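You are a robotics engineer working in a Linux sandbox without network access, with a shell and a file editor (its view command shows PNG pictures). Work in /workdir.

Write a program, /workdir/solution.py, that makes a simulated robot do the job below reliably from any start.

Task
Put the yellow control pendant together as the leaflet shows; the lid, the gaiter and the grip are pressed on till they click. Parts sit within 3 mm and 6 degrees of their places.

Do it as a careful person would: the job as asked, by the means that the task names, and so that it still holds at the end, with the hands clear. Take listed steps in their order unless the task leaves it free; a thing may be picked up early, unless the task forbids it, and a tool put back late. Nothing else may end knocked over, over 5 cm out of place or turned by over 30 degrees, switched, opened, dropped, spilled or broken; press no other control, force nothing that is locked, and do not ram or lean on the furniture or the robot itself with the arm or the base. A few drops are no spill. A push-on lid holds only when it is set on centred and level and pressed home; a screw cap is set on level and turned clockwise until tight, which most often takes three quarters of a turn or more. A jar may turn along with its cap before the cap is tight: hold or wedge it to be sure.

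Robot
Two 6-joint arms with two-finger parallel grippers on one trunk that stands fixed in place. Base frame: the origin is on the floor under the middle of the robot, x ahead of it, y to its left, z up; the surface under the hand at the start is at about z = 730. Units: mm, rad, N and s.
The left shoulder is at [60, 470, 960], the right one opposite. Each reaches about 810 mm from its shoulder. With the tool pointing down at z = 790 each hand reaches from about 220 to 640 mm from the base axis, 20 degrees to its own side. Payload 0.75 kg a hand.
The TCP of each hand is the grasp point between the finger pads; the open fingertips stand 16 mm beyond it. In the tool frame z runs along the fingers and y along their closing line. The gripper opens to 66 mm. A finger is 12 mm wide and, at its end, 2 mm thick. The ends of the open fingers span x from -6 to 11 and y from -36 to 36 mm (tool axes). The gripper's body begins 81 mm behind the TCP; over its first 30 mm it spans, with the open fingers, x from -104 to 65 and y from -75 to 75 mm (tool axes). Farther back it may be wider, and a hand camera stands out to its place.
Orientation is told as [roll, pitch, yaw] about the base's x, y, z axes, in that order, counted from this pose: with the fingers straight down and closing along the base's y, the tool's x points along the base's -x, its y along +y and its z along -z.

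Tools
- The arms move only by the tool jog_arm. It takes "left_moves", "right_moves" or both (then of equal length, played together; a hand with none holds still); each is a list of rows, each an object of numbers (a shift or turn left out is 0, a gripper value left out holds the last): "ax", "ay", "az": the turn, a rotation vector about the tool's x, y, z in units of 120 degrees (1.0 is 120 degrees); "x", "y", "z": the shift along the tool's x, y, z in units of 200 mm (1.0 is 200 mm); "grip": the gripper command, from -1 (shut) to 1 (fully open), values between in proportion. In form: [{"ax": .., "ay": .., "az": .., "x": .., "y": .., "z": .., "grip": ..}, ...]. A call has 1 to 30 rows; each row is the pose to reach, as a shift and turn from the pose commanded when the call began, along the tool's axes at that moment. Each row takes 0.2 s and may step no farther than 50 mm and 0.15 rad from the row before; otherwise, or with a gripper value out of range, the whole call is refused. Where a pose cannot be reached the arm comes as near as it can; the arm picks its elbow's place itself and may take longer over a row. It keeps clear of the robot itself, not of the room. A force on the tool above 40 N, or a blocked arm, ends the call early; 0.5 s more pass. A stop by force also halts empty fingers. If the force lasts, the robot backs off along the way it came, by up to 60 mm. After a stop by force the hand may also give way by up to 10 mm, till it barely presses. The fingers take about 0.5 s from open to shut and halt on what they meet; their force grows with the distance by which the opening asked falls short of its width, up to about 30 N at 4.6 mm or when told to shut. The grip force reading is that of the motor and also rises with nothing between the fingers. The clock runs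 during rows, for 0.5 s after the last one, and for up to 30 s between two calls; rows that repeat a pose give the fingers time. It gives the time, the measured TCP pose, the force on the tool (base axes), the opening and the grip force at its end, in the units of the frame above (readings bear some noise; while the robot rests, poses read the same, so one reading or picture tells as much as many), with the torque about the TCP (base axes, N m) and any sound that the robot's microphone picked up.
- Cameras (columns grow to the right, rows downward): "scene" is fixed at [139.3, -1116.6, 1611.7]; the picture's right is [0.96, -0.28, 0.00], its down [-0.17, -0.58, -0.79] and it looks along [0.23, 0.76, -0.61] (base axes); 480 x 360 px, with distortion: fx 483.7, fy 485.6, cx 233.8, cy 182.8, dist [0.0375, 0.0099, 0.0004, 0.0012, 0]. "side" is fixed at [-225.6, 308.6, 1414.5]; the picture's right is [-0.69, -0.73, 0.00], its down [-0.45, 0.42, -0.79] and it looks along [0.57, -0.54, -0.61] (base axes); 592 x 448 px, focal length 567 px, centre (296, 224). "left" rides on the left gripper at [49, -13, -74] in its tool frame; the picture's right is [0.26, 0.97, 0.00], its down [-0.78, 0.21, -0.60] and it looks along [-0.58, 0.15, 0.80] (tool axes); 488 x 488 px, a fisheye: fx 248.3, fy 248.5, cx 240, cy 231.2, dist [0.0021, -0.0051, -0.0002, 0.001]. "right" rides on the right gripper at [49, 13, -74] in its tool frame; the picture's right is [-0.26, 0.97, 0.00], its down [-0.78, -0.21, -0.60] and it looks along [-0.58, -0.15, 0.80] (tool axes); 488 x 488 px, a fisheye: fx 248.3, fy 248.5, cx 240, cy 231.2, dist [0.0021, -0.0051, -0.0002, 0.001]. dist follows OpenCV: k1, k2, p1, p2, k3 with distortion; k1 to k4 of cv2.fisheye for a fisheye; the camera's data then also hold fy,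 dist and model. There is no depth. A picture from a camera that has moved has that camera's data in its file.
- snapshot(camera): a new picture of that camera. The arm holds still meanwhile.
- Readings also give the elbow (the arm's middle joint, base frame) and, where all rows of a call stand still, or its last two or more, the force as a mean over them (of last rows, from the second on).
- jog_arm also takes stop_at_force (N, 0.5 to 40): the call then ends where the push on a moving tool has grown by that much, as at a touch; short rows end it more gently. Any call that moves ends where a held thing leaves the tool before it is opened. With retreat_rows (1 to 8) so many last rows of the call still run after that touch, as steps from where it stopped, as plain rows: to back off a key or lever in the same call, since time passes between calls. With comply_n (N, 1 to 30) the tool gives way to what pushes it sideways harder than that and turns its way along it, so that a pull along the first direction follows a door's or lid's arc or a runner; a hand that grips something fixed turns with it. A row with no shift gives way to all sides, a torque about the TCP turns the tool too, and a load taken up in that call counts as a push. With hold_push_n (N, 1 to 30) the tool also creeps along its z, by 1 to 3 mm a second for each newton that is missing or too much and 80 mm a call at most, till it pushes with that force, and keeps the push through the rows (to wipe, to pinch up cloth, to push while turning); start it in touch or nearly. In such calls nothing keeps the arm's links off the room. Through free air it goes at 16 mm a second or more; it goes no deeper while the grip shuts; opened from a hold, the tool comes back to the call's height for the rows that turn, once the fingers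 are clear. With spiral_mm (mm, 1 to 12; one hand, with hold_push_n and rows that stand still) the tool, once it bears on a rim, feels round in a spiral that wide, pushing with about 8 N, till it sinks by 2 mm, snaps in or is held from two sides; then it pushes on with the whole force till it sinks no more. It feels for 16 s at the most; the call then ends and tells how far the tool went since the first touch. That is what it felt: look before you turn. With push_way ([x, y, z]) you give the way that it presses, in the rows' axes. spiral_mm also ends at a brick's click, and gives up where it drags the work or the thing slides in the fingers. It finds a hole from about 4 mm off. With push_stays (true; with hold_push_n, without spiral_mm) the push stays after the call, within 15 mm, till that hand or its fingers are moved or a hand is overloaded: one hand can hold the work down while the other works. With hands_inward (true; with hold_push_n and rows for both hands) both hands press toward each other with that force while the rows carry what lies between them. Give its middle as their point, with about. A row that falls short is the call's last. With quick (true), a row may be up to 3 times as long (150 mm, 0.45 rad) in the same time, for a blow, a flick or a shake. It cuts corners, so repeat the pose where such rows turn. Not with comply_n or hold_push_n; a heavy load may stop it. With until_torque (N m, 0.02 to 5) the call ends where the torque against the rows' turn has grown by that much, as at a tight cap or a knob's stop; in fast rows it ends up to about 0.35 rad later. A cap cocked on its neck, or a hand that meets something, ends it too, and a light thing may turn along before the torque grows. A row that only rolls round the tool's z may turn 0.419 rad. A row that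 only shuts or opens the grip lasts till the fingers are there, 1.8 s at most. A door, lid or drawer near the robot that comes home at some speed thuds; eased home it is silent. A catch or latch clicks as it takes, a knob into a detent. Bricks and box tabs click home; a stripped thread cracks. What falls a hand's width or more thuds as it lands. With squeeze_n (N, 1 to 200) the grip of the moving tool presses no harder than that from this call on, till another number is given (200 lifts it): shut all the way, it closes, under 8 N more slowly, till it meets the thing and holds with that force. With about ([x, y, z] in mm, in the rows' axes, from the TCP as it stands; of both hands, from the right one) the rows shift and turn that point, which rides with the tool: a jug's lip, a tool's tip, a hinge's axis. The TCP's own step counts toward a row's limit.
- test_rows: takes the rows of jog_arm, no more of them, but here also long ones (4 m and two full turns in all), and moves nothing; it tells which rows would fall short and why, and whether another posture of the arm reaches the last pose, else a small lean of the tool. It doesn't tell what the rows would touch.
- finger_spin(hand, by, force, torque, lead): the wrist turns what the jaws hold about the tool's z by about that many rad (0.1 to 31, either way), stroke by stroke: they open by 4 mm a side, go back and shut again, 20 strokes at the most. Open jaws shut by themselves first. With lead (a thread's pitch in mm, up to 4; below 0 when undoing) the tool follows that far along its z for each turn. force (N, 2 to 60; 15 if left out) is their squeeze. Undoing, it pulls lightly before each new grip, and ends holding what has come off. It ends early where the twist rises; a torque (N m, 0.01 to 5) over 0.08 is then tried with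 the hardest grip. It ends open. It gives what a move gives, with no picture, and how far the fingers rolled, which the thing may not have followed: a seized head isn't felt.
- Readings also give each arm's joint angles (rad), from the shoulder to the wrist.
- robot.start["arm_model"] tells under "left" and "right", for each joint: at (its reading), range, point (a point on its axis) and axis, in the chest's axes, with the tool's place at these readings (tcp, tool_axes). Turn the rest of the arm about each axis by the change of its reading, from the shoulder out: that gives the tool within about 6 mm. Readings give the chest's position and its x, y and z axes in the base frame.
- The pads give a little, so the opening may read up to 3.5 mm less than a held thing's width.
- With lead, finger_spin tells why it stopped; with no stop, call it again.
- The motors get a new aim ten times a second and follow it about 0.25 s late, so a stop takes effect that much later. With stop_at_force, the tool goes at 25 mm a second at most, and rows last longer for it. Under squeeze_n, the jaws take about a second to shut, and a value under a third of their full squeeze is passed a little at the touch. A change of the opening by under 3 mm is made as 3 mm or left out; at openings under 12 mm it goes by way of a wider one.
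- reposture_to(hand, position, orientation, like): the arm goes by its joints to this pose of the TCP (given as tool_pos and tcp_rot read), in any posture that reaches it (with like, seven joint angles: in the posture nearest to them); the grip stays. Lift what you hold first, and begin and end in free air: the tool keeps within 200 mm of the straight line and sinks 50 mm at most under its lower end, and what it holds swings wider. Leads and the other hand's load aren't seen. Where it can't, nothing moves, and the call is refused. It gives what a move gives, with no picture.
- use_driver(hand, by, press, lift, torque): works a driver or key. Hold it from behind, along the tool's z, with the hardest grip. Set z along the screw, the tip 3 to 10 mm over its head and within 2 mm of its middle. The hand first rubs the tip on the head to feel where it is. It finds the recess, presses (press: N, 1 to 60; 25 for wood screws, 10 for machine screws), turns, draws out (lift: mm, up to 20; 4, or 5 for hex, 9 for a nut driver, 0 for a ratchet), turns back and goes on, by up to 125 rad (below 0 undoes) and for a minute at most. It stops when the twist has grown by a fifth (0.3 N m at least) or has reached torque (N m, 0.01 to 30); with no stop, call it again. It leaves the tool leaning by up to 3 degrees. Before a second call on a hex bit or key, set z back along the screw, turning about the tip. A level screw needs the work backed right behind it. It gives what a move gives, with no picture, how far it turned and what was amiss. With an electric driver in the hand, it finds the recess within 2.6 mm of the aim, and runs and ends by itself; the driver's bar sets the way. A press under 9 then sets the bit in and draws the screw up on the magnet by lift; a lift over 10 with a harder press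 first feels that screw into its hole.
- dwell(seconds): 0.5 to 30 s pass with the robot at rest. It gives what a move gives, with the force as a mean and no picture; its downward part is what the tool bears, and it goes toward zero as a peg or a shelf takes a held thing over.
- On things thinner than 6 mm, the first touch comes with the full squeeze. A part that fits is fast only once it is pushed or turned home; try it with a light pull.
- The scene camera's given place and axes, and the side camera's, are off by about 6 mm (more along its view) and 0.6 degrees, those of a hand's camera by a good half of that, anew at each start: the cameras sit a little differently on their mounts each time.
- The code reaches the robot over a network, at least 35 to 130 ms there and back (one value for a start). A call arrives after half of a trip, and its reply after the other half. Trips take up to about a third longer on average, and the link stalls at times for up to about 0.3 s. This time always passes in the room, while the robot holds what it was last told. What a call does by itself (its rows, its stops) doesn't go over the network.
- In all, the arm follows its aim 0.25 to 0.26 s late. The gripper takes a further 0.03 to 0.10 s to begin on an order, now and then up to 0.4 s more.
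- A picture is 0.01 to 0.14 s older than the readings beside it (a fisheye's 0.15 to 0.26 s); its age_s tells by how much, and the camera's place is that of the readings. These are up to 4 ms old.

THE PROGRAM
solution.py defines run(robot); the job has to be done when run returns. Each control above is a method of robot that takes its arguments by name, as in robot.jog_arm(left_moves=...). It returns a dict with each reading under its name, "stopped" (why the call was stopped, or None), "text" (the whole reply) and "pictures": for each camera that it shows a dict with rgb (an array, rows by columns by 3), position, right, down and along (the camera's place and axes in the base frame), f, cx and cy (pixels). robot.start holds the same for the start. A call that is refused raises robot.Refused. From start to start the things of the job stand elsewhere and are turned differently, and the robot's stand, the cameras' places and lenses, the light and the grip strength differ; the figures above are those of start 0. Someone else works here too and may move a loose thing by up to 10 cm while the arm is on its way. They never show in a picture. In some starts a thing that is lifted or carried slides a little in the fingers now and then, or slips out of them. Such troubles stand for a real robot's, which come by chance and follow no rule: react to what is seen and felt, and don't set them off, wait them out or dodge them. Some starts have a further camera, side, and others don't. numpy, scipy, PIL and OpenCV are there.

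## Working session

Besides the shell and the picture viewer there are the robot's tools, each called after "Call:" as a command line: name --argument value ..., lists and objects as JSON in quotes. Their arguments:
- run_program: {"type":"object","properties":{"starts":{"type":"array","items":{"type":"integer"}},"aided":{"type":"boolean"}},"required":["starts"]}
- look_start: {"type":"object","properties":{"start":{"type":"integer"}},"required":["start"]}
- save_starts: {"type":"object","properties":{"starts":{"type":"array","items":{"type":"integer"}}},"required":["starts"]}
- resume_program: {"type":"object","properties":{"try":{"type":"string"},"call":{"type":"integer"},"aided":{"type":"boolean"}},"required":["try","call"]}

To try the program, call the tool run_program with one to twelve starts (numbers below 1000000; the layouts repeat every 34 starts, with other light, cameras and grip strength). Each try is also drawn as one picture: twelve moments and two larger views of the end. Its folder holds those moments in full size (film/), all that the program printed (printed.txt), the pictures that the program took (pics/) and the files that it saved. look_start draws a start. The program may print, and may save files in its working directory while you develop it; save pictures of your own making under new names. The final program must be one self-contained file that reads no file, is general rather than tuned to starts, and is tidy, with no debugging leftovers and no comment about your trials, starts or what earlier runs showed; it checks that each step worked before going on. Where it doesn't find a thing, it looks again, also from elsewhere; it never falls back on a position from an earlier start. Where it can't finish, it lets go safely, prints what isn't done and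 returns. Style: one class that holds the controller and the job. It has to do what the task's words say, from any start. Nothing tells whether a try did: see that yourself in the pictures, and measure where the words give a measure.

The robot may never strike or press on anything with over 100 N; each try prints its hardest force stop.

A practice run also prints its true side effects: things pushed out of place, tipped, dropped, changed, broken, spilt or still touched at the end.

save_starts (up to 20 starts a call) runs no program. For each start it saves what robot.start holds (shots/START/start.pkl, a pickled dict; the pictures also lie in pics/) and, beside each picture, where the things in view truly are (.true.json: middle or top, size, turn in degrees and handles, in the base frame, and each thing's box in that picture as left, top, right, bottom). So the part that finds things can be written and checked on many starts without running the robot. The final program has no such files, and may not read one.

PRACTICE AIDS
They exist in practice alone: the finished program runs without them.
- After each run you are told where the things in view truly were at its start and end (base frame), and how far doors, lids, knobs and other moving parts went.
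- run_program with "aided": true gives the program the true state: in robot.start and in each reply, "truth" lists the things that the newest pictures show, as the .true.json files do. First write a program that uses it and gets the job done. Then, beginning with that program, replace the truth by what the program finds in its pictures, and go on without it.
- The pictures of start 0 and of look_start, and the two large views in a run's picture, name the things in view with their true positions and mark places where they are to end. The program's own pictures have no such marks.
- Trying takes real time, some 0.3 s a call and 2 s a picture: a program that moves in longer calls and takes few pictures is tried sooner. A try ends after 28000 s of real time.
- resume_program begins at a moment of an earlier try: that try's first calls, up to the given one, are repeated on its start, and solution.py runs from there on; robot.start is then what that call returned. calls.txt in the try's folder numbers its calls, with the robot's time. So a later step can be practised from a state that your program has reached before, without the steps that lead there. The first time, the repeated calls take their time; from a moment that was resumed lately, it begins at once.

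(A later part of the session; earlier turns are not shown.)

```bash
cd /workdir && cat src/a_geom.py src/b_pal.py src/c_vision.py src/d_arm.py
```

```text
import time

import cv2
import numpy as np
from scipy import ndimage
from scipy.optimize import least_squares
from scipy.spatial import ConvexHull
from scipy.spatial.transform import Rotation

# ---------------------------------------------------------------- geometry

UP = np.array([0.0, 0.0, 1.0])
TOOL_DOWN = np.diag([-1.0, 1.0, -1.0])


def unit(v):
    v = np.asarray(v, float)
    return v / (np.linalg.norm(v, axis=-1, keepdims=True) + 1e-12)


def norm(v):
    return float(np.linalg.norm(v))


def turn(vector):
    """Rotation matrix of a rotation vector."""
    return cv2.Rodrigues(np.asarray(vector, float).reshape(3))[0]


def turn_vector(matrix):
    return Rotation.from_matrix(matrix[:3, :3]).as_rotvec()


def frame(place=(0, 0, 0), axes=None, yaw=None):
    """A pose as a 4 x 4 matrix."""
    pose = np.eye(4)
    pose[:3, 3] = place
    if axes is not None:
        pose[:3, :3] = axes
    if yaw is not None:
        pose[:3, :3] = turn(UP * yaw) @ pose[:3, :3]
    return pose


def inverse(pose):
    return frame(-pose[:3, :3].T @ pose[:3, 3], pose[:3, :3].T)


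def apply(pose, points):
    return np.asarray(points, float) @ pose[:3, :3].T + pose[:3, 3]


def step(change):
    """The pose of a shift and a turn, given as six numbers."""
    return frame(change[:3], turn(change[3:]))


def gap(start, end):
    """The shift and turn from one pose to another, in the first one's axes."""
    between = inverse(start) @ end
    return np.r_[between[:3, 3], turn_vector(between)]


def shifted(pose, by):
    return frame(by) @ pose


def heading(pose):
    return float(np.arctan2(pose[1, 0], pose[0, 0]))


def lean(pose):
    return float(np.arccos(np.clip(abs(pose[2, 2]), 0, 1)))


def wrap(angle, period=2 * np.pi):
    return (angle + period / 2) % period - period / 2


# ---------------------------------------------------------------- shapes


def tube_span(origin, rays, x, y, radius, slope=0.0):
    """Where rays enter and leave an upright cone whose radius is radius + slope * z."""
    ox, oy, r = origin[0] - x, origin[1] - y, radius + slope * origin[2]
    a = rays[:, 0] ** 2 + rays[:, 1] ** 2 - (slope * rays[:, 2]) ** 2
    a = np.where(np.abs(a) < 1e-9, 1e-9, a)
    b = ox * rays[:, 0] + oy * rays[:, 1] - r * slope * rays[:, 2]
    square = b * b - a * (ox * ox + oy * oy - r * r)
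    root = np.sqrt(np.maximum(square, 0))
    first, second = (-b - root) / a, (-b + root) / a
    widening = slope * rays[:, 2] > 0
    enter = np.where(a > 0, first, np.where(widening, first, -1e9))
    leave = np.where(a > 0, second, np.where(widening, 1e9, second))
    return np.where((square < 0) & (a > 0), 1e9, enter), leave


def circle(x, y, z, radius, spacing):
    angle = np.linspace(0, 2 * np.pi, max(16, int(2 * np.pi * radius / spacing)), endpoint=False)
    c, s = np.cos(angle), np.sin(angle)
    return np.c_[x + radius * c, y + radius * s, z + 0 * c], np.c_[-s, c, 0 * c]


def line(start, end, spacing):
    count = max(1, int(round(norm(end - start) / spacing)))
    share = (np.arange(count) + 0.5) / count
    return start + share[:, None] * (end - start), np.tile(unit(end - start), (count, 1))


class Solid:
    """A convex body of one colour with upright round holes through it."""

    def __init__(self, colour, corners, holes):
        self.colour, self.corners, self.holes = colour, np.asarray(corners, float), holes
        self.low, self.high = self.corners.min(0), self.corners.max(0)
        self.middle = (self.low + self.high) / 2
        self.radius = norm(self.high - self.middle)

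    def hit(self, origin, rays):
        """Distance and surface normal where each ray meets the body."""
        enter, leave, normal = self.span(origin, rays)
        for x, y, radius in self.holes:
            first, last = tube_span(origin, rays, x, y, radius)
            through = (first <= enter) & (enter < last)
            enter = np.where(through, last, enter)
            wall = origin + rays[through] * last[through, None]
            normal[through] = unit(np.c_[x - wall[:, 0], y - wall[:, 1], 0 * wall[:, 0]])
        return np.where((enter < leave) & (enter > 0), enter, np.inf), normal

    def edges(self, eye, spacing):
        """Pairs of points and tangents along all edges and outlines."""
        rims = [circle(x, y, z, r, spacing) for x, y, r in self.holes for z in (self.low[2], self.high[2])]
        return rims + self.outer_edges(eye, spacing)


class Hull(Solid):
    """The convex hull of some corners."""

    def __init__(self, colour, corners, holes=()):
        super().__init__(colour, corners, holes)
        hull = ConvexHull(self.corners)
        self.planes = np.unique(hull.equations.round(6), axis=0)
        self.sides = {tuple(sorted(np.delete(face, k)))
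                      for i, face in enumerate(hull.simplices) for k, j in enumerate(hull.neighbors[i])
                      if hull.equations[i, :3] @ hull.equations[j, :3] < 0.9999}

    def span(self, origin, rays):
        rate = rays @ self.planes[:, :3].T
        rate[rate == 0] = 1e-12
        reach = -(self.planes[:, :3] @ origin + self.planes[:, 3]) / rate
        entries = np.where(rate < 0, reach, -np.inf)
        return entries.max(1), np.where(rate > 0, reach, np.inf).min(1), self.planes[entries.argmax(1), :3]

    def outer_edges(self, eye, spacing):
        return [line(self.corners[i], self.corners[j], spacing) for i, j in self.sides]


def box(colour, xs, ys, zs, holes=()):
    return Hull(colour, [(x, y, z) for x in xs for y in ys for z in zs], holes)


class Round(Solid):
    """An upright cylinder or cone, with a bore if one is given."""

    def __init__(self, colour, radii, zs, x=0.0, y=0.0, bore=0.0):
        self.x, self.y, self.zs, self.radii = x, y, zs, np.broadcast_to(radii, 2)
        rings = [circle(x, y, z, r, r)[0] for z, r in zip(zs, self.radii)]
        super().__init__(colour, np.vstack(rings), [(x, y, bore)] if bore else [])
        self.slope = (self.radii[1] - self.radii[0]) / (zs[1] - zs[0])

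    def span(self, origin, rays):
        side, leave = tube_span(origin, rays, self.x, self.y, self.radii[0] - self.slope * self.zs[0], self.slope)
        ends = (np.array(self.zs)[:, None] - origin[2]) / (rays[:, 2] + 1e-12)
        outward = unit((origin + rays * side[:, None] - [self.x, self.y, 0]) * [1, 1, 0])
        normal = np.where((side > ends.min(0))[:, None], unit(outward - self.slope * UP), -np.sign(rays[:, 2:]) * UP)
        return np.maximum(side, ends.min(0)), np.minimum(leave, ends.max(0)), normal

    def outer_edges(self, eye, spacing):
        found = [circle(self.x, self.y, z, r, spacing) for z, r in zip(self.zs, self.radii)]
        away = np.hypot(eye[0] - self.x, eye[1] - self.y)
        radius = self.radii[0] + self.slope * (eye[2] - self.zs[0])
        if abs(radius) < away:
            for sign in (-1, 1):
                angle = np.arctan2(eye[1] - self.y, eye[0] - self.x) + sign * np.arccos(radius / away)
                ends = [np.array([self.x + r * np.cos(angle), self.y + r * np.sin(angle), z])
                        for z, r in zip(self.zs, self.radii)]
                found.append(line(*ends, spacing))
        return found


def cast(scene, origin, rays):
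    """Depth, colour number and normal of what each ray meets first in a list of (solids, pose)."""
    depth, colour, normal = np.full(len(rays), np.inf), np.zeros(len(rays), int), np.tile(UP, (len(rays), 1))
    for solids, pose in scene:
        start, ways = apply(inverse(pose), origin), rays @ pose[:3, :3]
        for solid in solids:
            toward = solid.middle - start
            near = np.flatnonzero((ways @ toward) ** 2 > toward @ toward - solid.radius ** 2)
            if len(near):
                reach, facing = solid.hit(start, ways[near])
                closer = reach < depth[near] - 1e-3
                near = near[closer]
                depth[near], colour[near], normal[near] = reach[closer], solid.colour, facing[closer] @ pose[:3, :3].T
    return depth, colour, normal
TABLE, PLATE, YELLOW, BLACK, RED, GREY, STEEL, GREEN, WHITE, BLUE, WOOD, GOLD, UNKNOWN = range(13)
PALETTE = [(145, 142, 105), (105, 98, 85), (175, 122, 38), (42, 39, 34), (135, 48, 36), (125, 116, 100),
           (170, 160, 135), (48, 88, 42), (190, 175, 145), (42, 55, 72), (145, 98, 52), (190, 140, 50), (0, 0, 0)]
EDGE_TRUST = np.array([1, 1, 1, 1, 1, 1, 0.6, 1, 1, 1, 1, 0.6, 0])
EDGE_NOISE = 0.9
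LENS_RIM = 1.05
# ---------------------------------------------------------------- pictures


def tone(rgb):
    """Lightness, redness and yellowness on a log scale."""
    log = np.log(np.asarray(rgb, np.float32) + 10)
    r, g, b = log[..., 0], log[..., 1], log[..., 2]
    return np.stack([(r + g + b) / 3, r - g, g - b], -1)


TONES = tone(np.array(PALETTE))
TONE_WEIGHT = np.array([0.45, 1.3, 1.0])


class Picture:
    """A camera's picture with its lens and its pose in the base frame."""

    def __init__(self, data):
        self.rgb = np.asarray(data["rgb"], np.float32)
        self.focal = np.array([data["f"], data.get("fy", data["f"])])
        self.centre = np.array([data["cx"], data["cy"]])
        self.fisheye = data.get("model") == "fisheye"
        self.dist = np.array(data.get("dist", np.zeros(5)), float)
        axes = np.array([data["right"], data["down"], data["along"]], float).T
        self.pose = frame(data["position"], Rotation.from_matrix(axes).as_matrix())
        self.hidden = np.zeros(self.rgb.shape[:2], np.uint8)

    def pixels(self, points):
        """Pixels of points given in the camera's frame."""
        x, y, z = np.moveaxis(points, -1, 0)
        if self.fisheye:
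            radius = np.hypot(x, y) + 1e-9
            angle = np.arctan2(radius, z)
            scale = angle * np.polyval(np.r_[self.dist[::-1], 1], angle ** 2) / radius
            return np.stack([x * scale, y * scale], -1) * self.focal + self.centre
        x, y = x / np.maximum(z, 1e-3), y / np.maximum(z, 1e-3)
        k1, k2, p1, p2, k3 = self.dist
        r2 = np.minimum(x * x + y * y, 4)
        scale = 1 + r2 * (k1 + r2 * (k2 + r2 * k3))
        bent = [x * scale + 2 * p1 * x * y + p2 * (r2 + 2 * x * x), y * scale + p1 * (r2 + 2 * y * y) + 2 * p2 * x * y]
        return np.stack(bent, -1) * self.focal + self.centre

    def project(self, points):
        return self.pixels(apply(inverse(self.pose), points))

    def rays(self, pixels):
        """Unit directions of pixels, in the base frame."""
        flat = (np.asarray(pixels, float) - self.centre) / self.focal
        if self.fisheye:
            radius = np.linalg.norm(flat, axis=-1, keepdims=True) + 1e-9
            angle = radius
            for _ in range(3):
                angle = radius / np.polyval(np.r_[self.dist[::-1], 1], angle ** 2)
            ways = np.concatenate([flat / radius * np.sin(angle), np.cos(angle)], -1)
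        else:
            ways = np.concatenate([flat, np.ones_like(flat[..., :1])], -1)
            for _ in range(3):
                ways[..., :2] += flat - (self.pixels(ways) - self.centre) / self.focal
        return unit(ways) @ self.pose[:3, :3].T

    def sample(self, pixels, image=None):
        """Interpolated values at an array of pixels."""
        image = self.rgb if image is None else image
        grid = pixels.astype(np.float32).reshape(len(pixels), -1, 2)
        values = cv2.remap(image, grid, None, cv2.INTER_LINEAR, borderMode=cv2.BORDER_REPLICATE)
        return values.reshape(pixels.shape[:-1] + image.shape[2:])

    def shows(self, pixels):
        """Whether pixels lie in the picture and clear of the hand."""
        inside = np.all((pixels > 3) & (pixels < np.array(self.rgb.shape[1::-1]) - 4), -1)
        if self.fisheye:
            inside &= np.linalg.norm((pixels - self.centre) / self.focal, axis=-1) < LENS_RIM
        spots = np.where(inside[..., None], pixels, 0).round().astype(int)
        return inside & (self.hidden[spots[..., 1], spots[..., 0]] == 0)


class Outline:
    """The edges of a shape that a picture should show, and where it does show them."""

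    def __init__(self, picture, solids, pose, scene=(), spacing=3.0):
        eye = picture.pose[:3, 3]
        local_eye = apply(inverse(pose), eye)
        parts = []
        for solid in solids:
            pitch = spacing * max(norm(solid.middle - local_eye), 60) / picture.focal[0]
            parts += solid.edges(local_eye, pitch)
        points, tangents = (np.vstack(part) for part in zip(*parts))
        world = apply(pose, points)
        pixels = picture.project(world)
        along = picture.project(apply(pose, points + 0.1 * tangents)) - pixels
        distance = np.linalg.norm(world - eye, axis=1)
        keep = picture.shows(pixels) & (np.linalg.norm(along, axis=1) > 0.025 * picture.focal[0] / distance)
        scene = [(solids, pose), *scene]
        keep[keep] = cast(scene, eye, unit(world[keep] - eye))[0] > distance[keep] - 0.25
        points, pixels, across = points[keep], pixels[keep], unit(along[keep])[:, ::-1] * [1, -1]
        sides = np.vstack([pixels - 0.9 * across, pixels + 0.9 * across])
        _, colour, normal = cast(scene, eye, picture.rays(sides))
        tones = TONES[colour] + np.outer(normal[:, 2].clip(0, 1) - 1, [0.45, 0, 0])
        (colour_a, colour_b), (tone_a, tone_b) = np.split(colour, 2), np.split(tones, 2)
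        contrast = (tone_b - tone_a) * TONE_WEIGHT
        crease = colour_a == colour_b
        keep = (np.linalg.norm(contrast, axis=1) > 0.1) & ~(crease & (colour_a != YELLOW) & (colour_a != GREY))
        keep &= (colour_a != UNKNOWN) & (colour_b != UNKNOWN)
        self.picture, self.points, self.pixels, self.across = picture, points[keep], pixels[keep], across[keep]
        self.contrast, self.colours = contrast[keep], np.c_[colour_a, colour_b][keep]
        self.trust = np.where(crease, 0.4, 1.0)[keep] * EDGE_TRUST[self.colours].min(1)
        self.found, self.weight = self.pixels, self.trust

    def search(self, pose, reach):
        """Look across each edge, up to reach pixels from where the pose puts it."""
        pixels = self.picture.project(apply(pose, self.points))
        offsets = np.arange(-2 * round(reach) - 7, 2 * round(reach) + 8) / 2
        spots = pixels[:, None] + offsets[None, :, None] * self.across[:, None]
        along = self.across[:, None, ::-1] * [1, -1]
        profile = sum(self.picture.sample(spots + k * along) for k in (-1, 0, 1)) / 3
        tones = tone(profile) * TONE_WEIGHT
        change = (tones[:, 6:] - tones[:, :-6])[:, 2:-2]
        size = np.linalg.norm(self.contrast, axis=1)
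        match = np.einsum("nkc,nc->nk", change, self.contrast / size[:, None])
        match = np.clip(match / np.minimum(size, 0.35)[:, None], 0, None) ** 0.7
        match *= np.clip(np.einsum("nkc,nc->nk", unit(change), unit(self.contrast)), 0, 1)
        match *= self.picture.shows(spots[:, 5:-5])
        best = (match * np.exp(-0.5 * (offsets[5:-5] / reach) ** 2)).argmax(1)
        rows = np.arange(len(best))
        way = unit(profile[rows, best + 8] - profile[rows, best + 2])
        slope = np.einsum("nkc,nc->nk", profile[:, 2:] - profile[:, :-2], way)
        window = best[:, None] + 4 + np.arange(-3, 4)
        peak = window[rows, slope[rows[:, None], window].argmax(1)]
        before, top, after = (slope[rows, peak + k] for k in (-1, 0, 1))
        fine = np.clip((before - after) / (2 * np.minimum(before + after - 2 * top, -1e-3)), -1, 1)
        self.found = pixels + (offsets[peak + 1] + fine / 2)[:, None] * self.across
        self.quality = np.clip((match[rows, best] - 0.25) / 0.5, 0, 1)
        self.weight = self.trust * self.quality

    def misses(self, pose):
        return np.sum((self.picture.project(apply(pose, self.points)) - self.found) * self.across, 1)

    def agreement(self, pose):
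        """The share of the edges that lie where the pose puts them."""
        return float(np.sum(self.weight * (np.abs(self.misses(pose)) < 1.1)) / (self.trust.sum() + 4))


def fit_shape(picture, solids, guess, spread, scene=(), reaches=(6, 4, 2.5, 1.5), start=None):
    """Move a shape till its edges match a picture; spread tells how sure the guess is, in its own axes.

    Gives the pose, the share of edges that agree, and the information matrix.
    """
    spread = np.asarray(spread, float)
    prior = np.diag(spread ** -2.0) if spread.ndim == 1 else spread
    pose, nudges = guess if start is None else start, np.diag([0.02] * 3 + [2e-4] * 3)
    for reach in reaches:
        outline = Outline(picture, solids, pose, scene)
        if len(outline.points) < 8:
            return guess, 0.0, prior
        outline.search(pose, reach)
        for scale in np.geomspace(reach / 2, max(reach / 5, 0.45), 4):
            miss = outline.misses(pose)
            rates = np.stack([(outline.misses(pose @ step(n)) - miss) / n.sum() for n in nudges], 1)
            weight = outline.weight / (1 + (miss / scale) ** 2) ** 2 / EDGE_NOISE ** 2
            information = rates.T @ (weight[:, None] * rates) + prior
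            pose = pose @ step(-np.linalg.solve(information, rates.T @ (weight * miss) + prior @ gap(guess, pose)))
    return pose, outline.agreement(pose), information
# ---------------------------------------------------------------- arms

JOINTS = [0, 1, 3, 4, 5, 6]


class Linkage:
    """The six turning joints of one arm, as the robot's own model tells them."""

    def __init__(self, model, chest):
        self.rest = np.array(model["at"])[JOINTS]
        self.limits = np.array(model["range"])[JOINTS]
        self.points = np.array(model["point"])[JOINTS] + chest
        self.axes = unit(np.array(model["axis"])[JOINTS])
        axes = Rotation.from_matrix(np.array(model["tool_axes"]).T).as_matrix()
        self.tool = frame(np.array(model["tcp"]) + chest, axes)
        self.shoulder = self.points[1]

    def chain(self, angles):
        """The tool's pose, and a point and the axis of each joint."""
        moved, points, axes = np.eye(4), np.empty((6, 3)), np.empty((6, 3))
        for i, (point, axis) in enumerate(zip(self.points, self.axes)):
            points[i], axes[i] = apply(moved, point), moved[:3, :3] @ axis
            rotation = turn(axis * (angles[i] - self.rest[i]))
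            moved = moved @ frame(point - rotation @ point, rotation)
        return moved @ self.tool, points, axes

    def pose(self, angles):
        return self.chain(angles)[0]

    def rates(self, angles):
        """The tool's pose and its shift and turn for each joint's turn, in base axes."""
        pose, points, axes = self.chain(angles)
        return pose, np.hstack([np.cross(axes, pose[:3, 3] - points), axes]).T

    def solve(self, target, seed):
        """Joint angles near the seed that reach a pose, or None."""
        angles, scale = np.array(seed, float), np.array([1, 1, 1, 200, 200, 200])
        for _ in range(40):
            pose, rates = self.rates(angles)
            miss = scale * np.r_[target[:3, 3] - pose[:3, 3], turn_vector(target[:3, :3] @ pose[:3, :3].T)]
            if norm(miss) < 0.02:
                return angles
            rates = rates * scale[:, None]
            change = np.linalg.solve(rates.T @ rates + np.eye(6), rates.T @ miss)
            angles = angles + change * min(1, 0.4 / np.abs(change).max())
            angles[2] = max(angles[2], 0.01)
        return None
```

```bash
cd /workdir && cat eng.py fit_case.py dv.py base.py
```

```text
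import glob
for _f in ['a_geom','b_pal','c_vision','d_arm']: exec(open(f'/workdir/src/{_f}.py').read())
import dv,pickle
def draw(pic,items,s=2,scene=(),gam=0.8,box=None):
    im=np.clip(255*(dv.up(pic.rgb,s).clip(0,255)/255.)**gam,0,255).astype(np.uint8)
    for k,(sol,T) in enumerate(items):
        o=Outline(pic,sol,T,[x for j,x in enumerate(items) if j!=k]+list(scene))
        if not len(o.points): continue
        o.search(T,1.5); m=o.misses(T)
        for u,mm,w in zip(o.pixels,m,o.quality):
            cv2.circle(im,(int(round(((u[0]+.5)*s-.5)*8)),int(round(((u[1]+.5)*s-.5)*8))),7,(0,255,0) if abs(mm)<0.8 and w>0.3 else (255,0,255),-1,cv2.LINE_AA,3)
    if box is not None: im=im[box[1]*s:box[3]*s,box[0]*s:box[2]*s]
    return im[::-1,::-1] if pic.fisheye else im
def tpose(t): return frame([t['centre'][0],t['centre'][1],t['foot_top_z'][0]],yaw=np.radians(t['yaw']))
def thing(e,n,i=0): return [t for t in e if t['name']==n][i]
def simple_mask(pic):
    d=(pic.rgb.max(2)<62).astype(np.uint8)
    d=cv2.morphologyEx(d,cv2.MORPH_OPEN,np.ones((5,5)))
    n,l=cv2.connectedComponents(d); m=(l==l[2,2])|(l==l[485,2])|(l==l[485,485])|(l==l[2,485])
    return cv2.dilate(m.astype(np.uint8),np.ones((5,5)))
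def multifit(model,par,free,views,rounds=(4,3,2,1.5,1.5),spread=(5,5,5,.1,.1,.1),verbose=True):
    """views: list of [pic,pose,scene]; fits the poses and the model's free dims."""
    par=dict(par)
    for reach in rounds:
        sol=model(**par); H=np.zeros((len(free),)*2); g=np.zeros(len(free)); ag=[]
        for v in views:
            pic,T,scene=v[:3]
            T,a,inf=fit_shape(pic,sol,T,spread,scene,reaches=(reach,)); v[1]=T; ag.append(a)
            if not free: continue
            o=Outline(pic,sol,T,scene)
            if len(o.points)<8: continue
            o.search(T,reach); m=o.misses(T)
            w=o.weight/(1+(m/max(.5,reach/4))**2)**2
            J=np.stack([(o.misses(T@step(n))-m)/n.sum() for n in np.diag([.02]*3+[2e-4]*3)],1)
            eye=apply(inverse(T),pic.pose[:3,3]); K=[]
            from scipy.spatial import cKDTree
            def allp(sl):
                out=[]
                for s0,s1 in zip(sol,sl):
                    e=s1.edges(eye,0.1); out+= [x[0] for x in e]
                return np.vstack(out)
            P0=allp(sol); t0=cKDTree(P0); q0=P0[t0.query(o.points)[1]]
            def pr(P): return np.sum(pic.project(apply(T,P))*o.across,1)
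            for f in free:
                p2=dict(par); p2[f]+=0.25; P1=allp(model(**p2)); q1=P1[cKDTree(P1).query(q0)[1]]
                K.append((pr(q1)-pr(q0))/0.25)
            K=np.array(K).T; K[np.abs(K)<0.15]=0
            A=J.T@(w[:,None]*J)+np.diag(np.array(spread,float)**-2.)*.8; B=J.T@(w[:,None]*K)
            H+=K.T@(w[:,None]*K)-B.T@np.linalg.solve(A,B); g+=K.T@(w*m)-B.T@np.linalg.solve(A,J.T@(w*m))
        if free:
            d=-np.linalg.solve(H+np.eye(len(free))*1,g); sd=np.sqrt(np.diag(np.linalg.inv(H+np.eye(len(free))*1)))
            for f,x in zip(free,d): par[f]+=float(np.clip(x,-1.5,1.5))
        if verbose: print(reach,'agree %.2f'%np.mean(ag),{f:round(par[f],2) for f in free})
    if free and verbose: print('sd',dict(zip(free,sd.round(2).tolist())))
    return par
from eng import *
L=pickle.load(open('runs/005_start9/log.pkl','rb'))
def case(pl=110,pw=48,ph=8,hl=93,hw=27,rim=45,il=87,iw=21,lip=48,lw=23,ll=89,lipend=14,sw=9,sz=28,fl=12,px=62,px2=62,pz=36,pr=3,bx=80,by=38,br=4,bz=11):
    s=[box(PLATE,(-pl,pl),(-pw,pw),(0,ph)),box(YELLOW,(-il,il),(-iw,iw),(ph,fl))]
    for k in(-1,1):
        s+=[box(YELLOW,(-hl,hl),(k*iw,k*hw),(ph,rim)),box(YELLOW,(-ll,ll),(k*iw,k*lw),(rim,lip)),box(YELLOW,(k*il,k*hl),(-iw,iw),(ph,sz)),Round(STEEL,pr,(fl,pz),px if k>0 else -px2)]
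        for j in(-1,1):
            s+=[box(YELLOW,(k*il,k*hl),(j*sw,j*iw),(sz,rim)),box(YELLOW,(k*il,k*ll),(j*lipend,j*iw),(rim,lip)),Round(STEEL,br,(ph,bz),k*bx,j*by)]
    return s
import inspect
par={k:v.default for k,v in inspect.signature(case).parameters.items()}
T0=frame([420,-120,730],yaw=np.radians(-93))
views=[]
if __name__=='__main__':
  ims=[]
  for i in (0,3,6,10,14,16):
    p=Picture(L[i]['pic']); p.hidden=simple_mask(p)
    t=time.time()
    T,a,_=fit_shape(p,case(),T0,(10,10,10,.06,.06,.06),reaches=(16,12,8,6,4,2.5))
    print(i,a,gap(T0,T).round(3),time.time()-t)
    ims.append(draw(p,[(case(),T)],2,box=(60,0,428,340)))
  dv.save('v/a.png',dv.tile(ims,3))
import numpy as np, cv2, json, glob, pickle
from scipy.spatial.transform import Rotation as Rot
def loadpic(f):
    f=f[:-4] if f.endswith('.png') else f
    d=json.load(open(f+'.json')); d['rgb']=cv2.imread(f+'.png')[:,:,::-1].copy(); return d
def camR(p): return np.array([p['right'],p['down'],p['along']],float).T
def projc(p,X):
    X=np.asarray(X,float)
    fx=p['f'];fy=p.get('fy',fx)
    if p.get('model')=='fisheye':
        r=np.hypot(X[...,0],X[...,1])+1e-12; th=np.arctan2(r,X[...,2]); k=p['dist']; t2=th*th
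        s=th*(1+t2*(k[0]+t2*(k[1]+t2*(k[2]+t2*k[3]))))/r
        return np.stack([fx*s*X[...,0]+p['cx'],fy*s*X[...,1]+p['cy']],-1)
    x=X[...,0]/X[...,2];y=X[...,1]/X[...,2]
    if 'dist' in p:
        k1,k2,p1,p2,k3=p['dist']; r2=x*x+y*y; s=1+r2*(k1+r2*(k2+r2*k3))
        x,y=x*s+2*p1*x*y+p2*(r2+2*x*x),y*s+p1*(r2+2*y*y)+2*p2*x*y
    return np.stack([fx*x+p['cx'],fy*y+p['cy']],-1)
def proj(p,X): return projc(p,(np.asarray(X,float)-np.array(p['position']))@camR(p))
def plane(p,o,u,v,nu,nv,s):
    a,b=np.meshgrid((np.arange(nu)-nu/2)*s,(np.arange(nv)-nv/2)*s)
    X=np.array(o)+a[...,None]*np.array(u)+b[...,None]*np.array(v)
    q=proj(p,X).astype(np.float32)
    return cv2.remap(p['rgb'],q[...,0],q[...,1],cv2.INTER_CUBIC)
def save(f,im): cv2.imwrite(f,np.ascontiguousarray(im[:,:,::-1]) if im.ndim==3 else im)
def tile(ims,n):
    h=max(i.shape[0] for i in ims); w=max(i.shape[1] for i in ims)
    out=np.zeros((h*((len(ims)+n-1)//n),w*n,3),np.uint8)
    for k,i in enumerate(ims):
        if i.ndim==2: i=np.dstack([i]*3)
        out[k//n*h:k//n*h+i.shape[0],k%n*w:k%n*w+i.shape[1]]=i
    return out
def up(im,s): return cv2.resize(im,None,fx=s,fy=s,interpolation=cv2.INTER_CUBIC)
def pinhole(p,dirc,upc,f,w,h):
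    z=np.array(dirc,float); z/=np.linalg.norm(z); x=np.cross(z,upc); x/=np.linalg.norm(x); y=np.cross(z,x)
    a,b=np.meshgrid((np.arange(w)-w/2)/f,(np.arange(h)-h/2)/f)
    q=projc(p,z+a[...,None]*x+b[...,None]*y).astype(np.float32)
    return cv2.remap(p['rgb'],q[...,0],q[...,1],cv2.INTER_CUBIC)
import numpy as np, pickle, time
from scipy.spatial.transform import Rotation as Rot
R0=np.diag([-1.,1,-1])
def Rof(rpy): return Rot.from_euler('xyz',rpy).as_matrix()@R0
def rpyof(R): return Rot.from_matrix(R@R0).as_euler('xyz')
class Dev:
    def __init__(s,robot):
        s.robot=robot; s.r=dict(robot.start); s.log=[]; s.truth=robot.start.get('truth')
    def pose(s,h): return np.array(s.r[h+'_tool_pos'],float),Rof(s.r[h+'_tcp_rot'])
    def upd(s,r):
        s.r.update({k:v for k,v in r.items() if k!='pictures'}); return r
    def rel(s,h,dp,dR=np.eye(3),grip=None,step=35,hold=2,**kw):
        p0,Ra=s.pose(h)
        d=Ra.T@np.array(dp,float); w=Ra.T@Rot.from_matrix(dR).as_rotvec()
        n=min(30-hold,int(max(np.linalg.norm(d)/step,np.linalg.norm(w)/0.12))+1)
        rows=[]
        for i in list(range(1,n+1))+[n]*hold:
            t=i/n
            rows.append(dict(zip(['x','y','z','ax','ay','az'],[float(v) for v in list(d*t/200)+list(w*t/2.0944)])))
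            if grip is not None: rows[-1]['grip']=grip
        return s.upd(s.robot.jog_arm(**{h+'_moves':rows},**kw))
    def go(s,h,p,R,grip=None,it=2,tol=3,**kw):
        for k in range(it):
            p0,Ra=s.pose(h)
            if k and np.linalg.norm(p-p0)<tol: break
            r=s.rel(h,np.array(p)-p0,R@Ra.T,grip,**kw)
        print('go',h,np.round(p,1),rpyof(R).round(3),'->',r[h+'_tool_pos'],r[h+'_tcp_rot'],r[h+'_ft_force'],r['stopped'],r['time'])
        return r
    def snap(s,c,tag=''):
        r=s.robot.snapshot(camera=c)
        s.log.append(dict(tag=tag,cam=c,pic=r['pictures'][c],r={k:v for k,v in s.r.items() if k not in('pictures','arm_model')},truth=r.get('truth')))
        return r['pictures'][c]
    def dump(s): pickle.dump(s.log,open('log.pkl','wb'))
    def thing(s,n,i=0): return [t for t in s.truth if t['name']==n][i]
```

```bash
cd /workdir && cat solution.py t3.py t4.py && ls v && head -50 tab.txt && ls runs/004_start28 runs/004_start28/pics runs/003_start0
```

```text
import sys; sys.path.insert(0,'/workdir')
from eng import *
from base import Dev,Rof
def run(robot):
    d=Dev(robot); log=[]
    def tool(r,h): return frame(r[h+'_tool_pos'],Rof(r[h+'_tcp_rot']))
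    for h,places in(('left',([330,150,900],)),('right',([420,-120,900],[300,-350,880]))):
        K=Linkage(robot.start['arm_model'][h],np.array([0,0,960.]))
        for p in places:
            r=d.upd(robot.reposture_to(hand=h,position=p,orientation=[0,0,0]))
            print(r['text'][:300])
            qc=K.solve(frame(p,TOOL_DOWN),np.array(r[h+'_joint angles'])[JOINTS])
            def to(qs,tag,**kw):
                nonlocal qc
                P=K.pose(qc); rows=[]
                for q in qs:
                    g=gap(P,K.pose(q)); rows.append(dict(zip(['x','y','z','ax','ay','az'],map(float,np.r_[g[:3]/200,g[3:]/np.radians(120)]))))
                r=d.upd(robot.jog_arm(**{h+'_moves':rows},**kw)); qc=np.array(qs[-1])
                q=K.solve(tool(r,h),qc)
                log.append(dict(h=h,tag=tag,qc=qc,q=q,f=r.get(h+'_mean force',r[h+'_ft_force']),m=r[h+'_moment'],t=r['time'],stop=r['stopped']))
                return r
            q0=qc.copy(); to([qc]*3,'rest')
            for a in (.05,0,-.05,0,.05,0):
                to([q0+a*np.array([1,-1,1,1,1,1])]*2,'big')
            for a in np.r_[np.arange(0,-.05,-.004),np.arange(-.05,0,.004)]:
                to([q0+a*np.array([1,-1,1,1,1,1])]*1,'small')
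            to([qc]*10,'wait')
            to([q0],'back')
        if h=='left':
            for g in (1,.5,0,-.5,-1,1):
                d.upd(robot.jog_arm(left_moves=[{'grip':g}]*4)); d.snap('left','finger')
            d.go('left',[300,300,1000],Rof([0,0,0]))
    for g in (1,.75,.5,.25,0,-.25,-.5,-.75,-1):
        r=d.upd(robot.jog_arm(right_moves=[{'grip':g}]*4)); d.snap('right','finger'); print(g,r['right_grip_width'],r['right_grasp_force'])
    c=np.array(d.thing('pendant case')['centre'])
    T=frame([c[0],c[1],860],TOOL_DOWN)
    def path(T,n):
        q=K.solve(T,qc); return [qc+(q-qc)*k/n for k in range(1,n+1)]
    to(path(T,12),'go')
    for z in np.r_[np.arange(790,690,-6),np.arange(700,790,10)]:
        r=to(path(frame([c[0],c[1],z],TOOL_DOWN),3)+[K.solve(frame([c[0],c[1],z],TOOL_DOWN),qc)]*3,'press')
        print(z,r['right_tool_pos'],r['right_tcp_rot'],r['right_mean force'],r['stopped'])
        if z%12==10: d.snap('right','press')
        if r['stopped']: print(r['text']); break
    d.dump(); pickle.dump(log,open('fr.pkl','wb'))
from eng import *
np.set_printoptions(precision=3,suppress=True,linewidth=170)
S=pickle.load(open('shots/9/start.pkl','rb'))
K=Linkage(S['arm_model']['right'],np.array([0,0,960.]))
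D=pickle.load(open('cal_006_start9.pkl','rb'))
Q=np.radians(.1)
def tool(r): return frame(r['right_tool_pos'],Rotation.from_euler('xyz',r['right_tcp_rot']).as_matrix()@TOOL_DOWN)
prev=None
for d in D:
    if 'r' in d: d['q']=K.solve(tool(d['r']),d['q'])
    if prev is not None: d['dq']=d['q']-prev
    prev=d['q']
    if 'T' in d: d['C']=d['T0']@inverse(d['T'])@d['cam']
V=[d for d in D if 'T' in d]
for d in V[:3]:
    print(gap(K.pose(d['q']),tool(d['r'])),(inverse(K.pose(d['q']))@d['cam'])[:3].ravel())
M=inverse(K.pose(V[0]['q']))@V[0]['cam']
P=[d for d in V if d['tag']=='pose']
for d in P[:0]:
    qt=K.solve(d['C']@inverse(M),d['q']); print(d['q'],np.degrees(qt-d['q']),np.sign(d['dq']))
def grav(q):
    pose,pts,ax=K.chain(q)
    ms=[(2,(pts[1]+pts[2])/2,.8),(3,(pts[2]+pts[3])/2,.35),(4,(pts[3]+pts[4])/2,.4),(5,(pts[4]+pts[5])/2,.12),(6,apply(pose,[0,0,-100]),.6)]
    return np.array([sum(m*9.81e-3*ax[j]@np.cross(c-pts[j],-UP) for k,c,m in ms if j<k) for j in range(6)])
for d in P: d['g']=grav(d['q'])
def res(x,mode,raw=False):
    out=[]
    for d in P:
        q=d['q']+x[:6]
        if 'g' in mode: q=q+x[18:24]*d['g']
        if 'b' in mode: q=q+x[24:30]*np.sign(d['dq'])
        if 's' in mode: q=q+x[30:36]*np.tanh(d['g']/0.05)
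        if 'l' in mode: q=q+x[36:42]*(d['q']-P[0]['q'])
        if 'h' in mode: q=q+x[42:48]*np.sin(2*d['q'])+x[48:54]*np.cos(2*d['q'])
        C=K.pose(q)@M@step(x[6:12]); Cm=d['T0']@step(x[12:18])@inverse(d['T0'])@d['C']
        a=C@inverse(M); b=Cm@inverse(M)
        out.append(np.r_[b[:3,3]-a[:3,3],turn_vector(b[:3,:3]@a[:3,:3].T)*150])
    if raw: return np.array(out)
    return np.r_[np.ravel(out),x[:6]*3,x[6:9]/8,x[9:12]*60,x[12:15]/[1,1,3],x[15:18]*[500,500,80],x[18:]*3]
if __name__=='__main__':
  for mode in ['','g','b','gb','gbs','gbsl','gbsh']:
    r=least_squares(res,np.zeros(54),args=(mode,),method='lm',x_scale='jac',max_nfev=400)
    print(mode,res(r.x,mode,True).std(0)); x=r.x
    print('  off',np.degrees(x[:6]),'mount',x[6:12],'case',x[12:18]); print('  g',np.degrees(x[18:24]),'b',np.degrees(x[24:30]),'s',np.degrees(x[30:36]),'l',x[36:42])
from eng import *
np.set_printoptions(precision=1,suppress=True,linewidth=170)
for s in (9,14):
    S=pickle.load(open(f'shots/{s}/start.pkl','rb'))
    L=pickle.load(open(f'runs/007_start{s}/fr.pkl','rb'))
    segs=[]
    for e in L:
        if e['tag']=='rest': segs.append([])
        segs[-1].append(e)
    for seg in segs:
        lag=np.array([(e['qc']-e['q'])*1e3 for e in seg])
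        upv=lag[[1,4,5]].mean(0); dn=lag[[2,3,6]].mean(0); mid=(upv+dn)/2
        print(s,seg[0]['h'],'half',(upv-dn)/2,'mid',mid,'sd',lag[[1,4,5]].std(0),'rest',lag[0]-mid)
    if s==9:
        seg=segs[1]; lag=np.array([(e['qc']-e['q'])*1e3 for e in seg]); mid=(lag[[1,4,5]].mean(0)+lag[[2,3,6]].mean(0))/2
        for e,l in zip(seg,lag): print(e['tag'],((e['qc']-seg[0]['qc'])*1e3)[0].round(),l-mid,e['f'])
    K=Linkage(S['arm_model']['right'],np.array([0,0,960.]))
    seg=segs[2]; lag=np.array([(e['qc']-e['q'])*1e3 for e in seg]); mid=(lag[[1,4,5]].mean(0)+lag[[2,3,6]].mean(0))/2
    for e,l in zip(seg,lag):
        if e['tag']=='press':
            J=K.rates(e['q'])[1]; tau=-(J[:3].T@e['f']/1000+J[3:].T@e['m'])
            print(l-mid,e['f'],e['m'],np.round(tau*1e3/(l-mid),1))
a.png
b.png
c.png
d.png
e.png
== clamp collar
0 [305.0, -183.0, 734.0] yaw -87.0 tilt 0 sz [51.0, 51.0, 9.0] [730.0, 739.0]
1 [322.0, -99.0, 734.0] yaw 81.0 tilt 0 sz [51.0, 51.0, 9.0] [730.0, 739.0]
2 [361.0, -59.0, 734.0] yaw 62.0 tilt 0 sz [51.0, 51.0, 9.0] [730.0, 739.0]
3 [273.0, -214.0, 734.0] yaw -78.0 tilt 0 sz [51.0, 51.0, 9.0] [730.0, 739.0]
4 [333.0, -407.0, 734.0] yaw -60.0 tilt 0 sz [51.0, 51.0, 9.0] [730.0, 739.0]
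5 [287.0, -282.0, 734.0] yaw -159.0 tilt 0 sz [51.0, 51.0, 9.0] [730.0, 739.0]
6 [203.0, -116.0, 734.0] yaw 163.0 tilt 0 sz [51.0, 51.0, 9.0] [730.0, 739.0]
7 [472.0, -402.0, 734.0] yaw -170.0 tilt 0 sz [51.0, 51.0, 9.0] [730.0, 739.0]
8 [309.0, -68.0, 734.0] yaw -158.0 tilt 0 sz [51.0, 51.0, 9.0] [730.0, 739.0]
9 [256.0, -299.0, 734.0] yaw 2.0 tilt 0 sz [51.0, 51.0, 9.0] [730.0, 739.0]
10 [374.0, -145.0, 734.0] yaw 104.0 tilt 0 sz [51.0, 51.0, 9.0] [730.0, 739.0]
11 [309.0, -100.0, 734.0] yaw 20.0 tilt 0 sz [51.0, 51.0, 9.0] [730.0, 739.0]
12 [284.0, -114.0, 734.0] yaw -155.0 tilt 0 sz [51.0, 51.0, 9.0] [730.0, 739.0]
13 [395.0, -203.0, 734.0] yaw -10.0 tilt 0 sz [51.0, 51.0, 9.0] [730.0, 739.0]
14 [357.0, -63.0, 734.0] yaw 51.0 tilt 0 sz [51.0, 51.0, 9.0] [730.0, 739.0]
15 [256.0, -271.0, 734.0] yaw -78.0 tilt 0 sz [51.0, 51.0, 9.0] [730.0, 739.0]
16 [364.0, -437.0, 734.0] yaw -92.0 tilt 0 sz [51.0, 51.0, 9.0] [730.0, 739.0]
17 [417.0, -193.0, 734.0] yaw 70.0 tilt 0 sz [51.0, 51.0, 9.0] [730.0, 739.0]
18 [373.0, -186.0, 734.0] yaw 31.0 tilt 0 sz [51.0, 51.0, 9.0] [730.0, 739.0]
19 [196.0, -58.0, 734.0] yaw 42.0 tilt 0 sz [51.0, 51.0, 9.0] [730.0, 739.0]
20 [588.0, -117.0, 734.0] yaw -178.0 tilt 0 sz [51.0, 51.0, 9.0] [730.0, 739.0]
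21 [379.0, -160.0, 734.0] yaw -100.0 tilt 0 sz [51.0, 51.0, 9.0] [730.0, 739.0]
22 [338.0, -349.0, 734.0] yaw 45.0 tilt 0 sz [51.0, 51.0, 9.0] [730.0, 739.0]
23 [376.0, -278.0, 734.0] yaw -61.0 tilt 0 sz [51.0, 51.0, 9.0] [730.0, 739.0]
24 [401.0, -148.0, 734.0] yaw -124.0 tilt 0 sz [51.0, 51.0, 9.0] [730.0, 739.0]
25 [374.0, -364.0, 734.0] yaw -40.0 tilt 0 sz [51.0, 51.0, 9.0] [730.0, 739.0]
26 [507.0, -385.0, 734.0] yaw 57.0 tilt 0 sz [51.0, 51.0, 9.0] [730.0, 739.0]
27 [392.0, -160.0, 734.0] yaw 57.0 tilt 0 sz [51.0, 51.0, 9.0] [730.0, 739.0]
28 [215.0, -227.0, 734.0] yaw -44.0 tilt 0 sz [51.0, 51.0, 9.0] [730.0, 739.0]
29 [254.0, -197.0, 734.0] yaw 134.0 tilt 0 sz [51.0, 51.0, 9.0] [730.0, 739.0]
30 [280.0, -249.0, 734.0] yaw -30.0 tilt 0 sz [51.0, 51.0, 9.0] [730.0, 739.0]
31 [326.0, -268.0, 734.0] yaw 134.0 tilt 0 sz [51.0, 51.0, 9.0] [730.0, 739.0]
32 [339.0, -129.0, 734.0] yaw -119.0 tilt 0 sz [51.0, 51.0, 9.0] [730.0, 739.0]
33 [512.0, -76.0, 734.0] yaw 71.0 tilt 0 sz [51.0, 51.0, 9.0] [730.0, 739.0]
== damper ring
0 [422.0, -397.0, 736.0] yaw 44.0 tilt 0 sz [16.0, 16.0, 12.0] [730.0, 742.0] | [335.0, -393.0, 736.0] yaw 25.0 tilt 0 sz [16.0, 16.0, 12.0] [730.0, 742.0]
1 [467.0, -326.0, 736.0] yaw 80.0 tilt 0 sz [16.0, 16.0, 12.0] [730.0, 742.0] | [546.0, -383.0, 736.0] yaw -89.0 tilt 0 sz [16.0, 16.0, 12.0] [730.0, 742.0]
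2 [651.0, -321.0, 736.0] yaw -82.0 tilt 0 sz [16.0, 16.0, 12.0] [730.0, 742.0] | [670.0, -241.0, 736.0] yaw 45.0 tilt 0 sz [16.0, 16.0, 12.0] [730.0, 742.0]
3 [543.0, -108.0, 736.0] yaw -109.0 tilt 0 sz [16.0, 16.0, 12.0] [730.0, 742.0] | [249.0, -380.0, 736.0] yaw -106.0 tilt 0 sz [16.0, 16.0, 12.0] [730.0, 742.0]
4 [306.0, -55.0, 736.0] yaw 170.0 tilt 0 sz [16.0, 16.0, 12.0] [730.0, 742.0] | [509.0, -398.0, 736.0] yaw -25.0 tilt 0 sz [16.0, 16.0, 12.0] [730.0, 742.0]
5 [530.0, -32.0, 736.0] yaw 19.0 tilt 0 sz [16.0, 16.0, 12.0] [730.0, 742.0] | [458.0, -336.0, 736.0] yaw 106.0 tilt 0 sz [16.0, 16.0, 12.0] [730.0, 742.0]
6 [400.0, -361.0, 736.0] yaw -55.0 tilt 0 sz [16.0, 16.0, 12.0] [730.0, 742.0] | [265.0, -162.0, 736.0] yaw 91.0 tilt 0 sz [16.0, 16.0, 12.0] [730.0, 742.0]
7 [449.0, -186.0, 736.0] yaw 13.0 tilt 0 sz [16.0, 16.0, 12.0] [730.0, 742.0] | [558.0, -213.0, 736.0] yaw 148.0 tilt 0 sz [16.0, 16.0, 12.0] [730.0, 742.0]
8 [335.0, -304.0, 736.0] yaw 8.0 tilt 0 sz [16.0, 16.0, 12.0] [730.0, 742.0] | [601.0, -417.0, 736.0] yaw 58.0 tilt 0 sz [16.0, 16.0, 12.0] [730.0, 742.0]
9 [305.0, -226.0, 736.0] yaw -5.0 tilt 0 sz [16.0, 16.0, 12.0] [730.0, 742.0] | [532.0, -399.0, 736.0] yaw -166.0 tilt 0 sz [16.0, 16.0, 12.0] [730.0, 742.0]
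10 [599.0, -253.0, 736.0] yaw -11.0 tilt 0 sz [16.0, 16.0, 12.0] [730.0, 742.0] | [429.0, -342.0, 736.0] yaw 112.0 tilt 0 sz [16.0, 16.0, 12.0] [730.0, 742.0]
11 [612.0, -239.0, 736.0] yaw -137.0 tilt 0 sz [16.0, 16.0, 12.0] [730.0, 742.0] | [480.0, -24.0, 736.0] yaw -105.0 tilt 0 sz [16.0, 16.0, 12.0] [730.0, 742.0]
12 [275.0, -230.0, 736.0] yaw -44.0 tilt 0 sz [16.0, 16.0, 12.0] [730.0, 742.0] | [350.0, -309.0, 736.0] yaw 138.0 tilt 0 sz [16.0, 16.0, 12.0] [730.0, 742.0]
13 [599.0, -24.0, 736.0] yaw 25.0 tilt 0 sz [16.0, 16.0, 12.0] [730.0, 742.0] | [399.0, -289.0, 736.0] yaw 44.0 tilt 0 sz [16.0, 16.0, 12.0] [730.0, 742.0]
runs/003_start0:
calls.txt
film
film.png
log.pkl
pics
printed.txt
solution.py

runs/004_start28:
calls.txt
film
film.png
log.pkl
pics
printed.txt
solution.py

runs/004_start28/pics:
000_left.json
000_left.png
000_right.json
000_right.png
000_scene.json
000_scene.png
000_side.json
000_side.png
006_right.json
006_right.png
009_right.json
009_right.png
013_right.json
013_right.png
016_right.json
016_right.png
020_right.json
020_right.png
023_right.json
023_right.png
027_right.json
027_right.png
030_right.json
030_right.png
034_right.json
034_right.png
037_right.json
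037_right.png
041_right.json
041_right.png
044_right.json
044_right.png
```

View /workdir/start0/pics/000_scene.png

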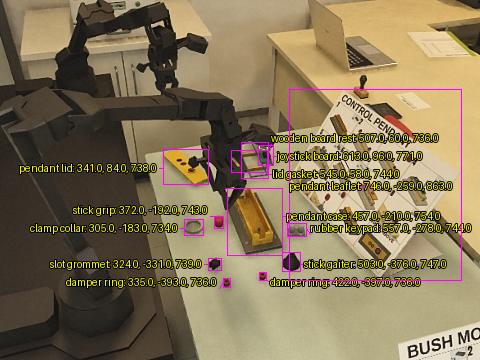

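```bash
cd /workdir && cat > t5.py <<'E'
from eng import *
L=pickle.load(open('runs/005_start9/log.pkl','rb'))
for i,e in enumerate(L):
    h=e['cam']; print(i,e['tag'],h,e['r'][h+'_tool_pos'],e['r'][h+'_tcp_rot'])
print([ (t['name'],t['centre'],t['yaw']) for t in L[0]['truth']])
E
python t5.py; ls runs/004_start28/film; cat runs/004_start28/solution.py
```

```text
0 case right [437.1, -117.1, 873.1] [0.0, -0.002, -0.002]
1 case right [447.2, -50.0, 811.1] [0.0, -0.003, 0.003]
2 case right [371.5, -50.7, 794.6] [-0.009, 0.004, 0.004]
3 case right [442.8, -120.3, 807.9] [-0.002, 0.007, -0.011]
4 case right [371.6, -119.6, 808.3] [0.009, -0.007, 0.009]
5 case right [442.4, -190.7, 817.2] [0.007, -0.002, -0.009]
6 case right [373.0, -189.7, 799.7] [-0.005, 0.005, 0.009]
7 case right [419.9, -62.7, 813.6] [-0.011, -0.003, 1.557]
8 case right [419.3, -117.5, 799.4] [0.012, 0.011, 1.578]
9 case right [420.2, -179.0, 808.6] [0.0, -0.005, 1.571]
10 case right [419.7, -238.7, 809.0] [0.002, -0.009, 1.573]
11 case right [420.9, -213.8, 814.0] [-0.002, -0.01, 0.698]
12 case right [421.3, -30.4, 806.4] [-0.005, -0.003, -0.695]
13 case right [420.8, 0.3, 807.4] [0.004, -0.005, -1.571]
14 case right [417.7, -59.9, 797.5] [-0.009, -0.009, -1.583]
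15 case right [419.5, -119.1, 810.0] [-0.003, 0.003, -1.566]
16 case right [421.5, -180.3, 808.9] [0.001, 0.005, -1.566]
17 slot grommet right [334.8, -89.0, 779.7] [0.012, -0.01, 0.005]
18 slot grommet right [298.8, -91.5, 760.9] [-0.011, 0.005, 0.002]
19 slot grommet right [297.5, -99.4, 767.8] [-0.004, -0.003, 0.99]
20 slot grommet right [451.4, -286.2, 778.4] [0.007, -0.007, -0.002]
21 slot grommet right [413.3, -289.7, 762.8] [-0.005, 0.005, -0.007]
22 slot grommet right [413.3, -293.4, 768.0] [0.0, -0.002, 1.0]
23 damper ring right [331.2, -227.2, 771.5] [0.003, -0.002, -0.002]
24 damper ring right [299.1, -225.5, 757.8] [0.002, 0.002, 0.002]
25 damper ring right [298.3, -230.7, 762.0] [-0.005, 0.002, 1.0]
26 rubber keypad right [443.1, -349.3, 784.5] [0.0, 0.003, -0.005]
27 rubber keypad right [405.9, -349.7, 773.1] [-0.004, 0.009, -0.007]
28 rubber keypad right [405.6, -355.0, 778.5] [-0.002, -0.003, 1.004]
29 stick gaiter right [535.1, -293.8, 789.6] [0.0, 0.005, -0.007]
30 stick gaiter right [497.5, -299.3, 775.2] [-0.004, 0.012, 0.002]
31 stick gaiter right [499.8, -302.9, 784.8] [-0.001, -0.002, 0.998]
32 stick grip right [305.1, -151.9, 786.8] [0.005, -0.007, -0.005]
33 stick grip right [273.4, -151.3, 772.3] [-0.005, 0.002, 0.003]
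34 stick grip right [271.1, -158.7, 777.0] [0.002, -0.004, 0.993]
35 clamp collar right [283.8, -300.7, 765.6] [0.007, -0.004, -0.005]
36 clamp collar right [250.9, -298.6, 757.0] [-0.002, 0.0, -0.007]
37 clamp collar right [248.3, -306.2, 759.9] [0.002, 0.0, 1.005]
38 joystick board left [417.6, 123.6, 859.7] [0.002, 0.0, 0.004]
39 joystick board left [426.5, 174.5, 837.3] [0.004, 0.012, -0.005]
40 joystick board left [361.4, 177.0, 846.2] [0.0, 0.0, 0.002]
41 joystick board left [425.2, 78.4, 851.1] [-0.004, -0.009, 0.002]
42 joystick board left [359.6, 75.0, 836.3] [0.014, 0.002, -0.005]
43 joystick board left [396.5, 202.1, 846.3] [-0.007, -0.01, -1.496]
44 joystick board left [400.3, 100.6, 851.9] [0.012, -0.011, -1.501]
45 pendant lid left [285.3, 79.7, 868.2] [-0.007, -0.009, -0.007]
46 pendant lid left [295.2, 127.7, 781.8] [-0.014, 0.0, 0.002]
47 pendant lid left [230.7, 134.8, 772.7] [0.021, 0.009, 0.0]
48 pendant lid left [291.3, 31.7, 786.0] [-0.003, -0.005, -0.002]
49 pendant lid left [231.0, 32.1, 771.2] [0.012, 0.0, 0.001]
50 pendant lid left [264.6, 158.0, 781.5] [-0.007, -0.012, -1.494]
51 pendant lid left [269.9, 55.3, 784.5] [0.009, -0.005, -1.504]
52 lid gasket left [527.1, 136.1, 859.7] [0.002, 0.0, 0.002]
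53 lid gasket left [533.7, 192.1, 833.6] [0.007, 0.014, 0.005]
54 lid gasket left [469.1, 189.4, 846.5] [-0.001, -0.006, -0.003]
55 lid gasket left [531.0, 97.7, 855.0] [-0.005, -0.01, -0.002]
56 lid gasket left [465.1, 89.0, 833.2] [0.01, 0.01, -0.005]
57 lid gasket left [503.4, 214.2, 845.9] [-0.002, -0.012, -1.496]
58 lid gasket left [509.6, 112.1, 853.9] [0.007, 0.0, -1.503]
[('pendant case', [420.0, -120.0, 754.0], -93.0), ('slot grommet', [305.0, -92.0, 739.0], 56.0), ('damper ring', [305.0, -226.0, 736.0], -5.0), ('slot grommet', [420.0, -288.0, 739.0], 146.0), ('damper ring', [532.0, -399.0, 736.0], -166.0), ('joystick board', [400.0, 126.0, 779.0], -76.0), ('rubber keypad', [412.0, -349.0, 744.0], -92.0), ('lid gasket', [508.0, 139.0, 744.0], -88.0), ('clamp collar', [256.0, -299.0, 734.0], 2.0), ('pendant lid', [269.0, 81.0, 738.0], -102.0), ('stick gaiter', [506.0, -297.0, 747.0], -117.0), ('stick grip', [279.0, -152.0, 743.0], 17.0), ('pendant leaflet', [672.0, -84.0, 863.0], -89.0), ('wooden board rest', [470.0, 138.0, 736.0], -88.0)]
00_0s.png
01_7s.png
02_7s.png
03_12s.png
04_18s.png
05_18s.png
06_23s.png
07_23s.png
08_29s.png
09_35s.png
10_35s.png
11_39s.png
import sys; sys.path.insert(0,'/workdir')
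from base import *
def run(robot):
    d=Dev(robot)
    d.go('left',[300,250,1000],Rof([0,0,0]))
    L=d.thing('pendant leaflet'); c=np.array(L['centre']); a=np.radians(L['yaw']+90)
    fw=np.array([np.cos(a),np.sin(a),0]); lf=np.array([-np.sin(a),np.cos(a),0]); z=np.array([0,0,1.])
    b=c-fw*96; b[2]=730
    upv=fw*193+z*265; upv/=np.linalg.norm(upv); n=np.cross(upv,lf); n=n*np.sign(n[2])
    R=Rof([0,-0.62,a])
    for v,us in [(235,[150,50,-50,-150]),(145,[-150,-50,50,150]),(55,[150,50,-50,-150])]:
        for u in us:
            q=b+upv*v+lf*u
            p=q+n*62-upv*12-lf*5
            d.go('right',p,R)
            d.snap('right')
    d.dump()
```

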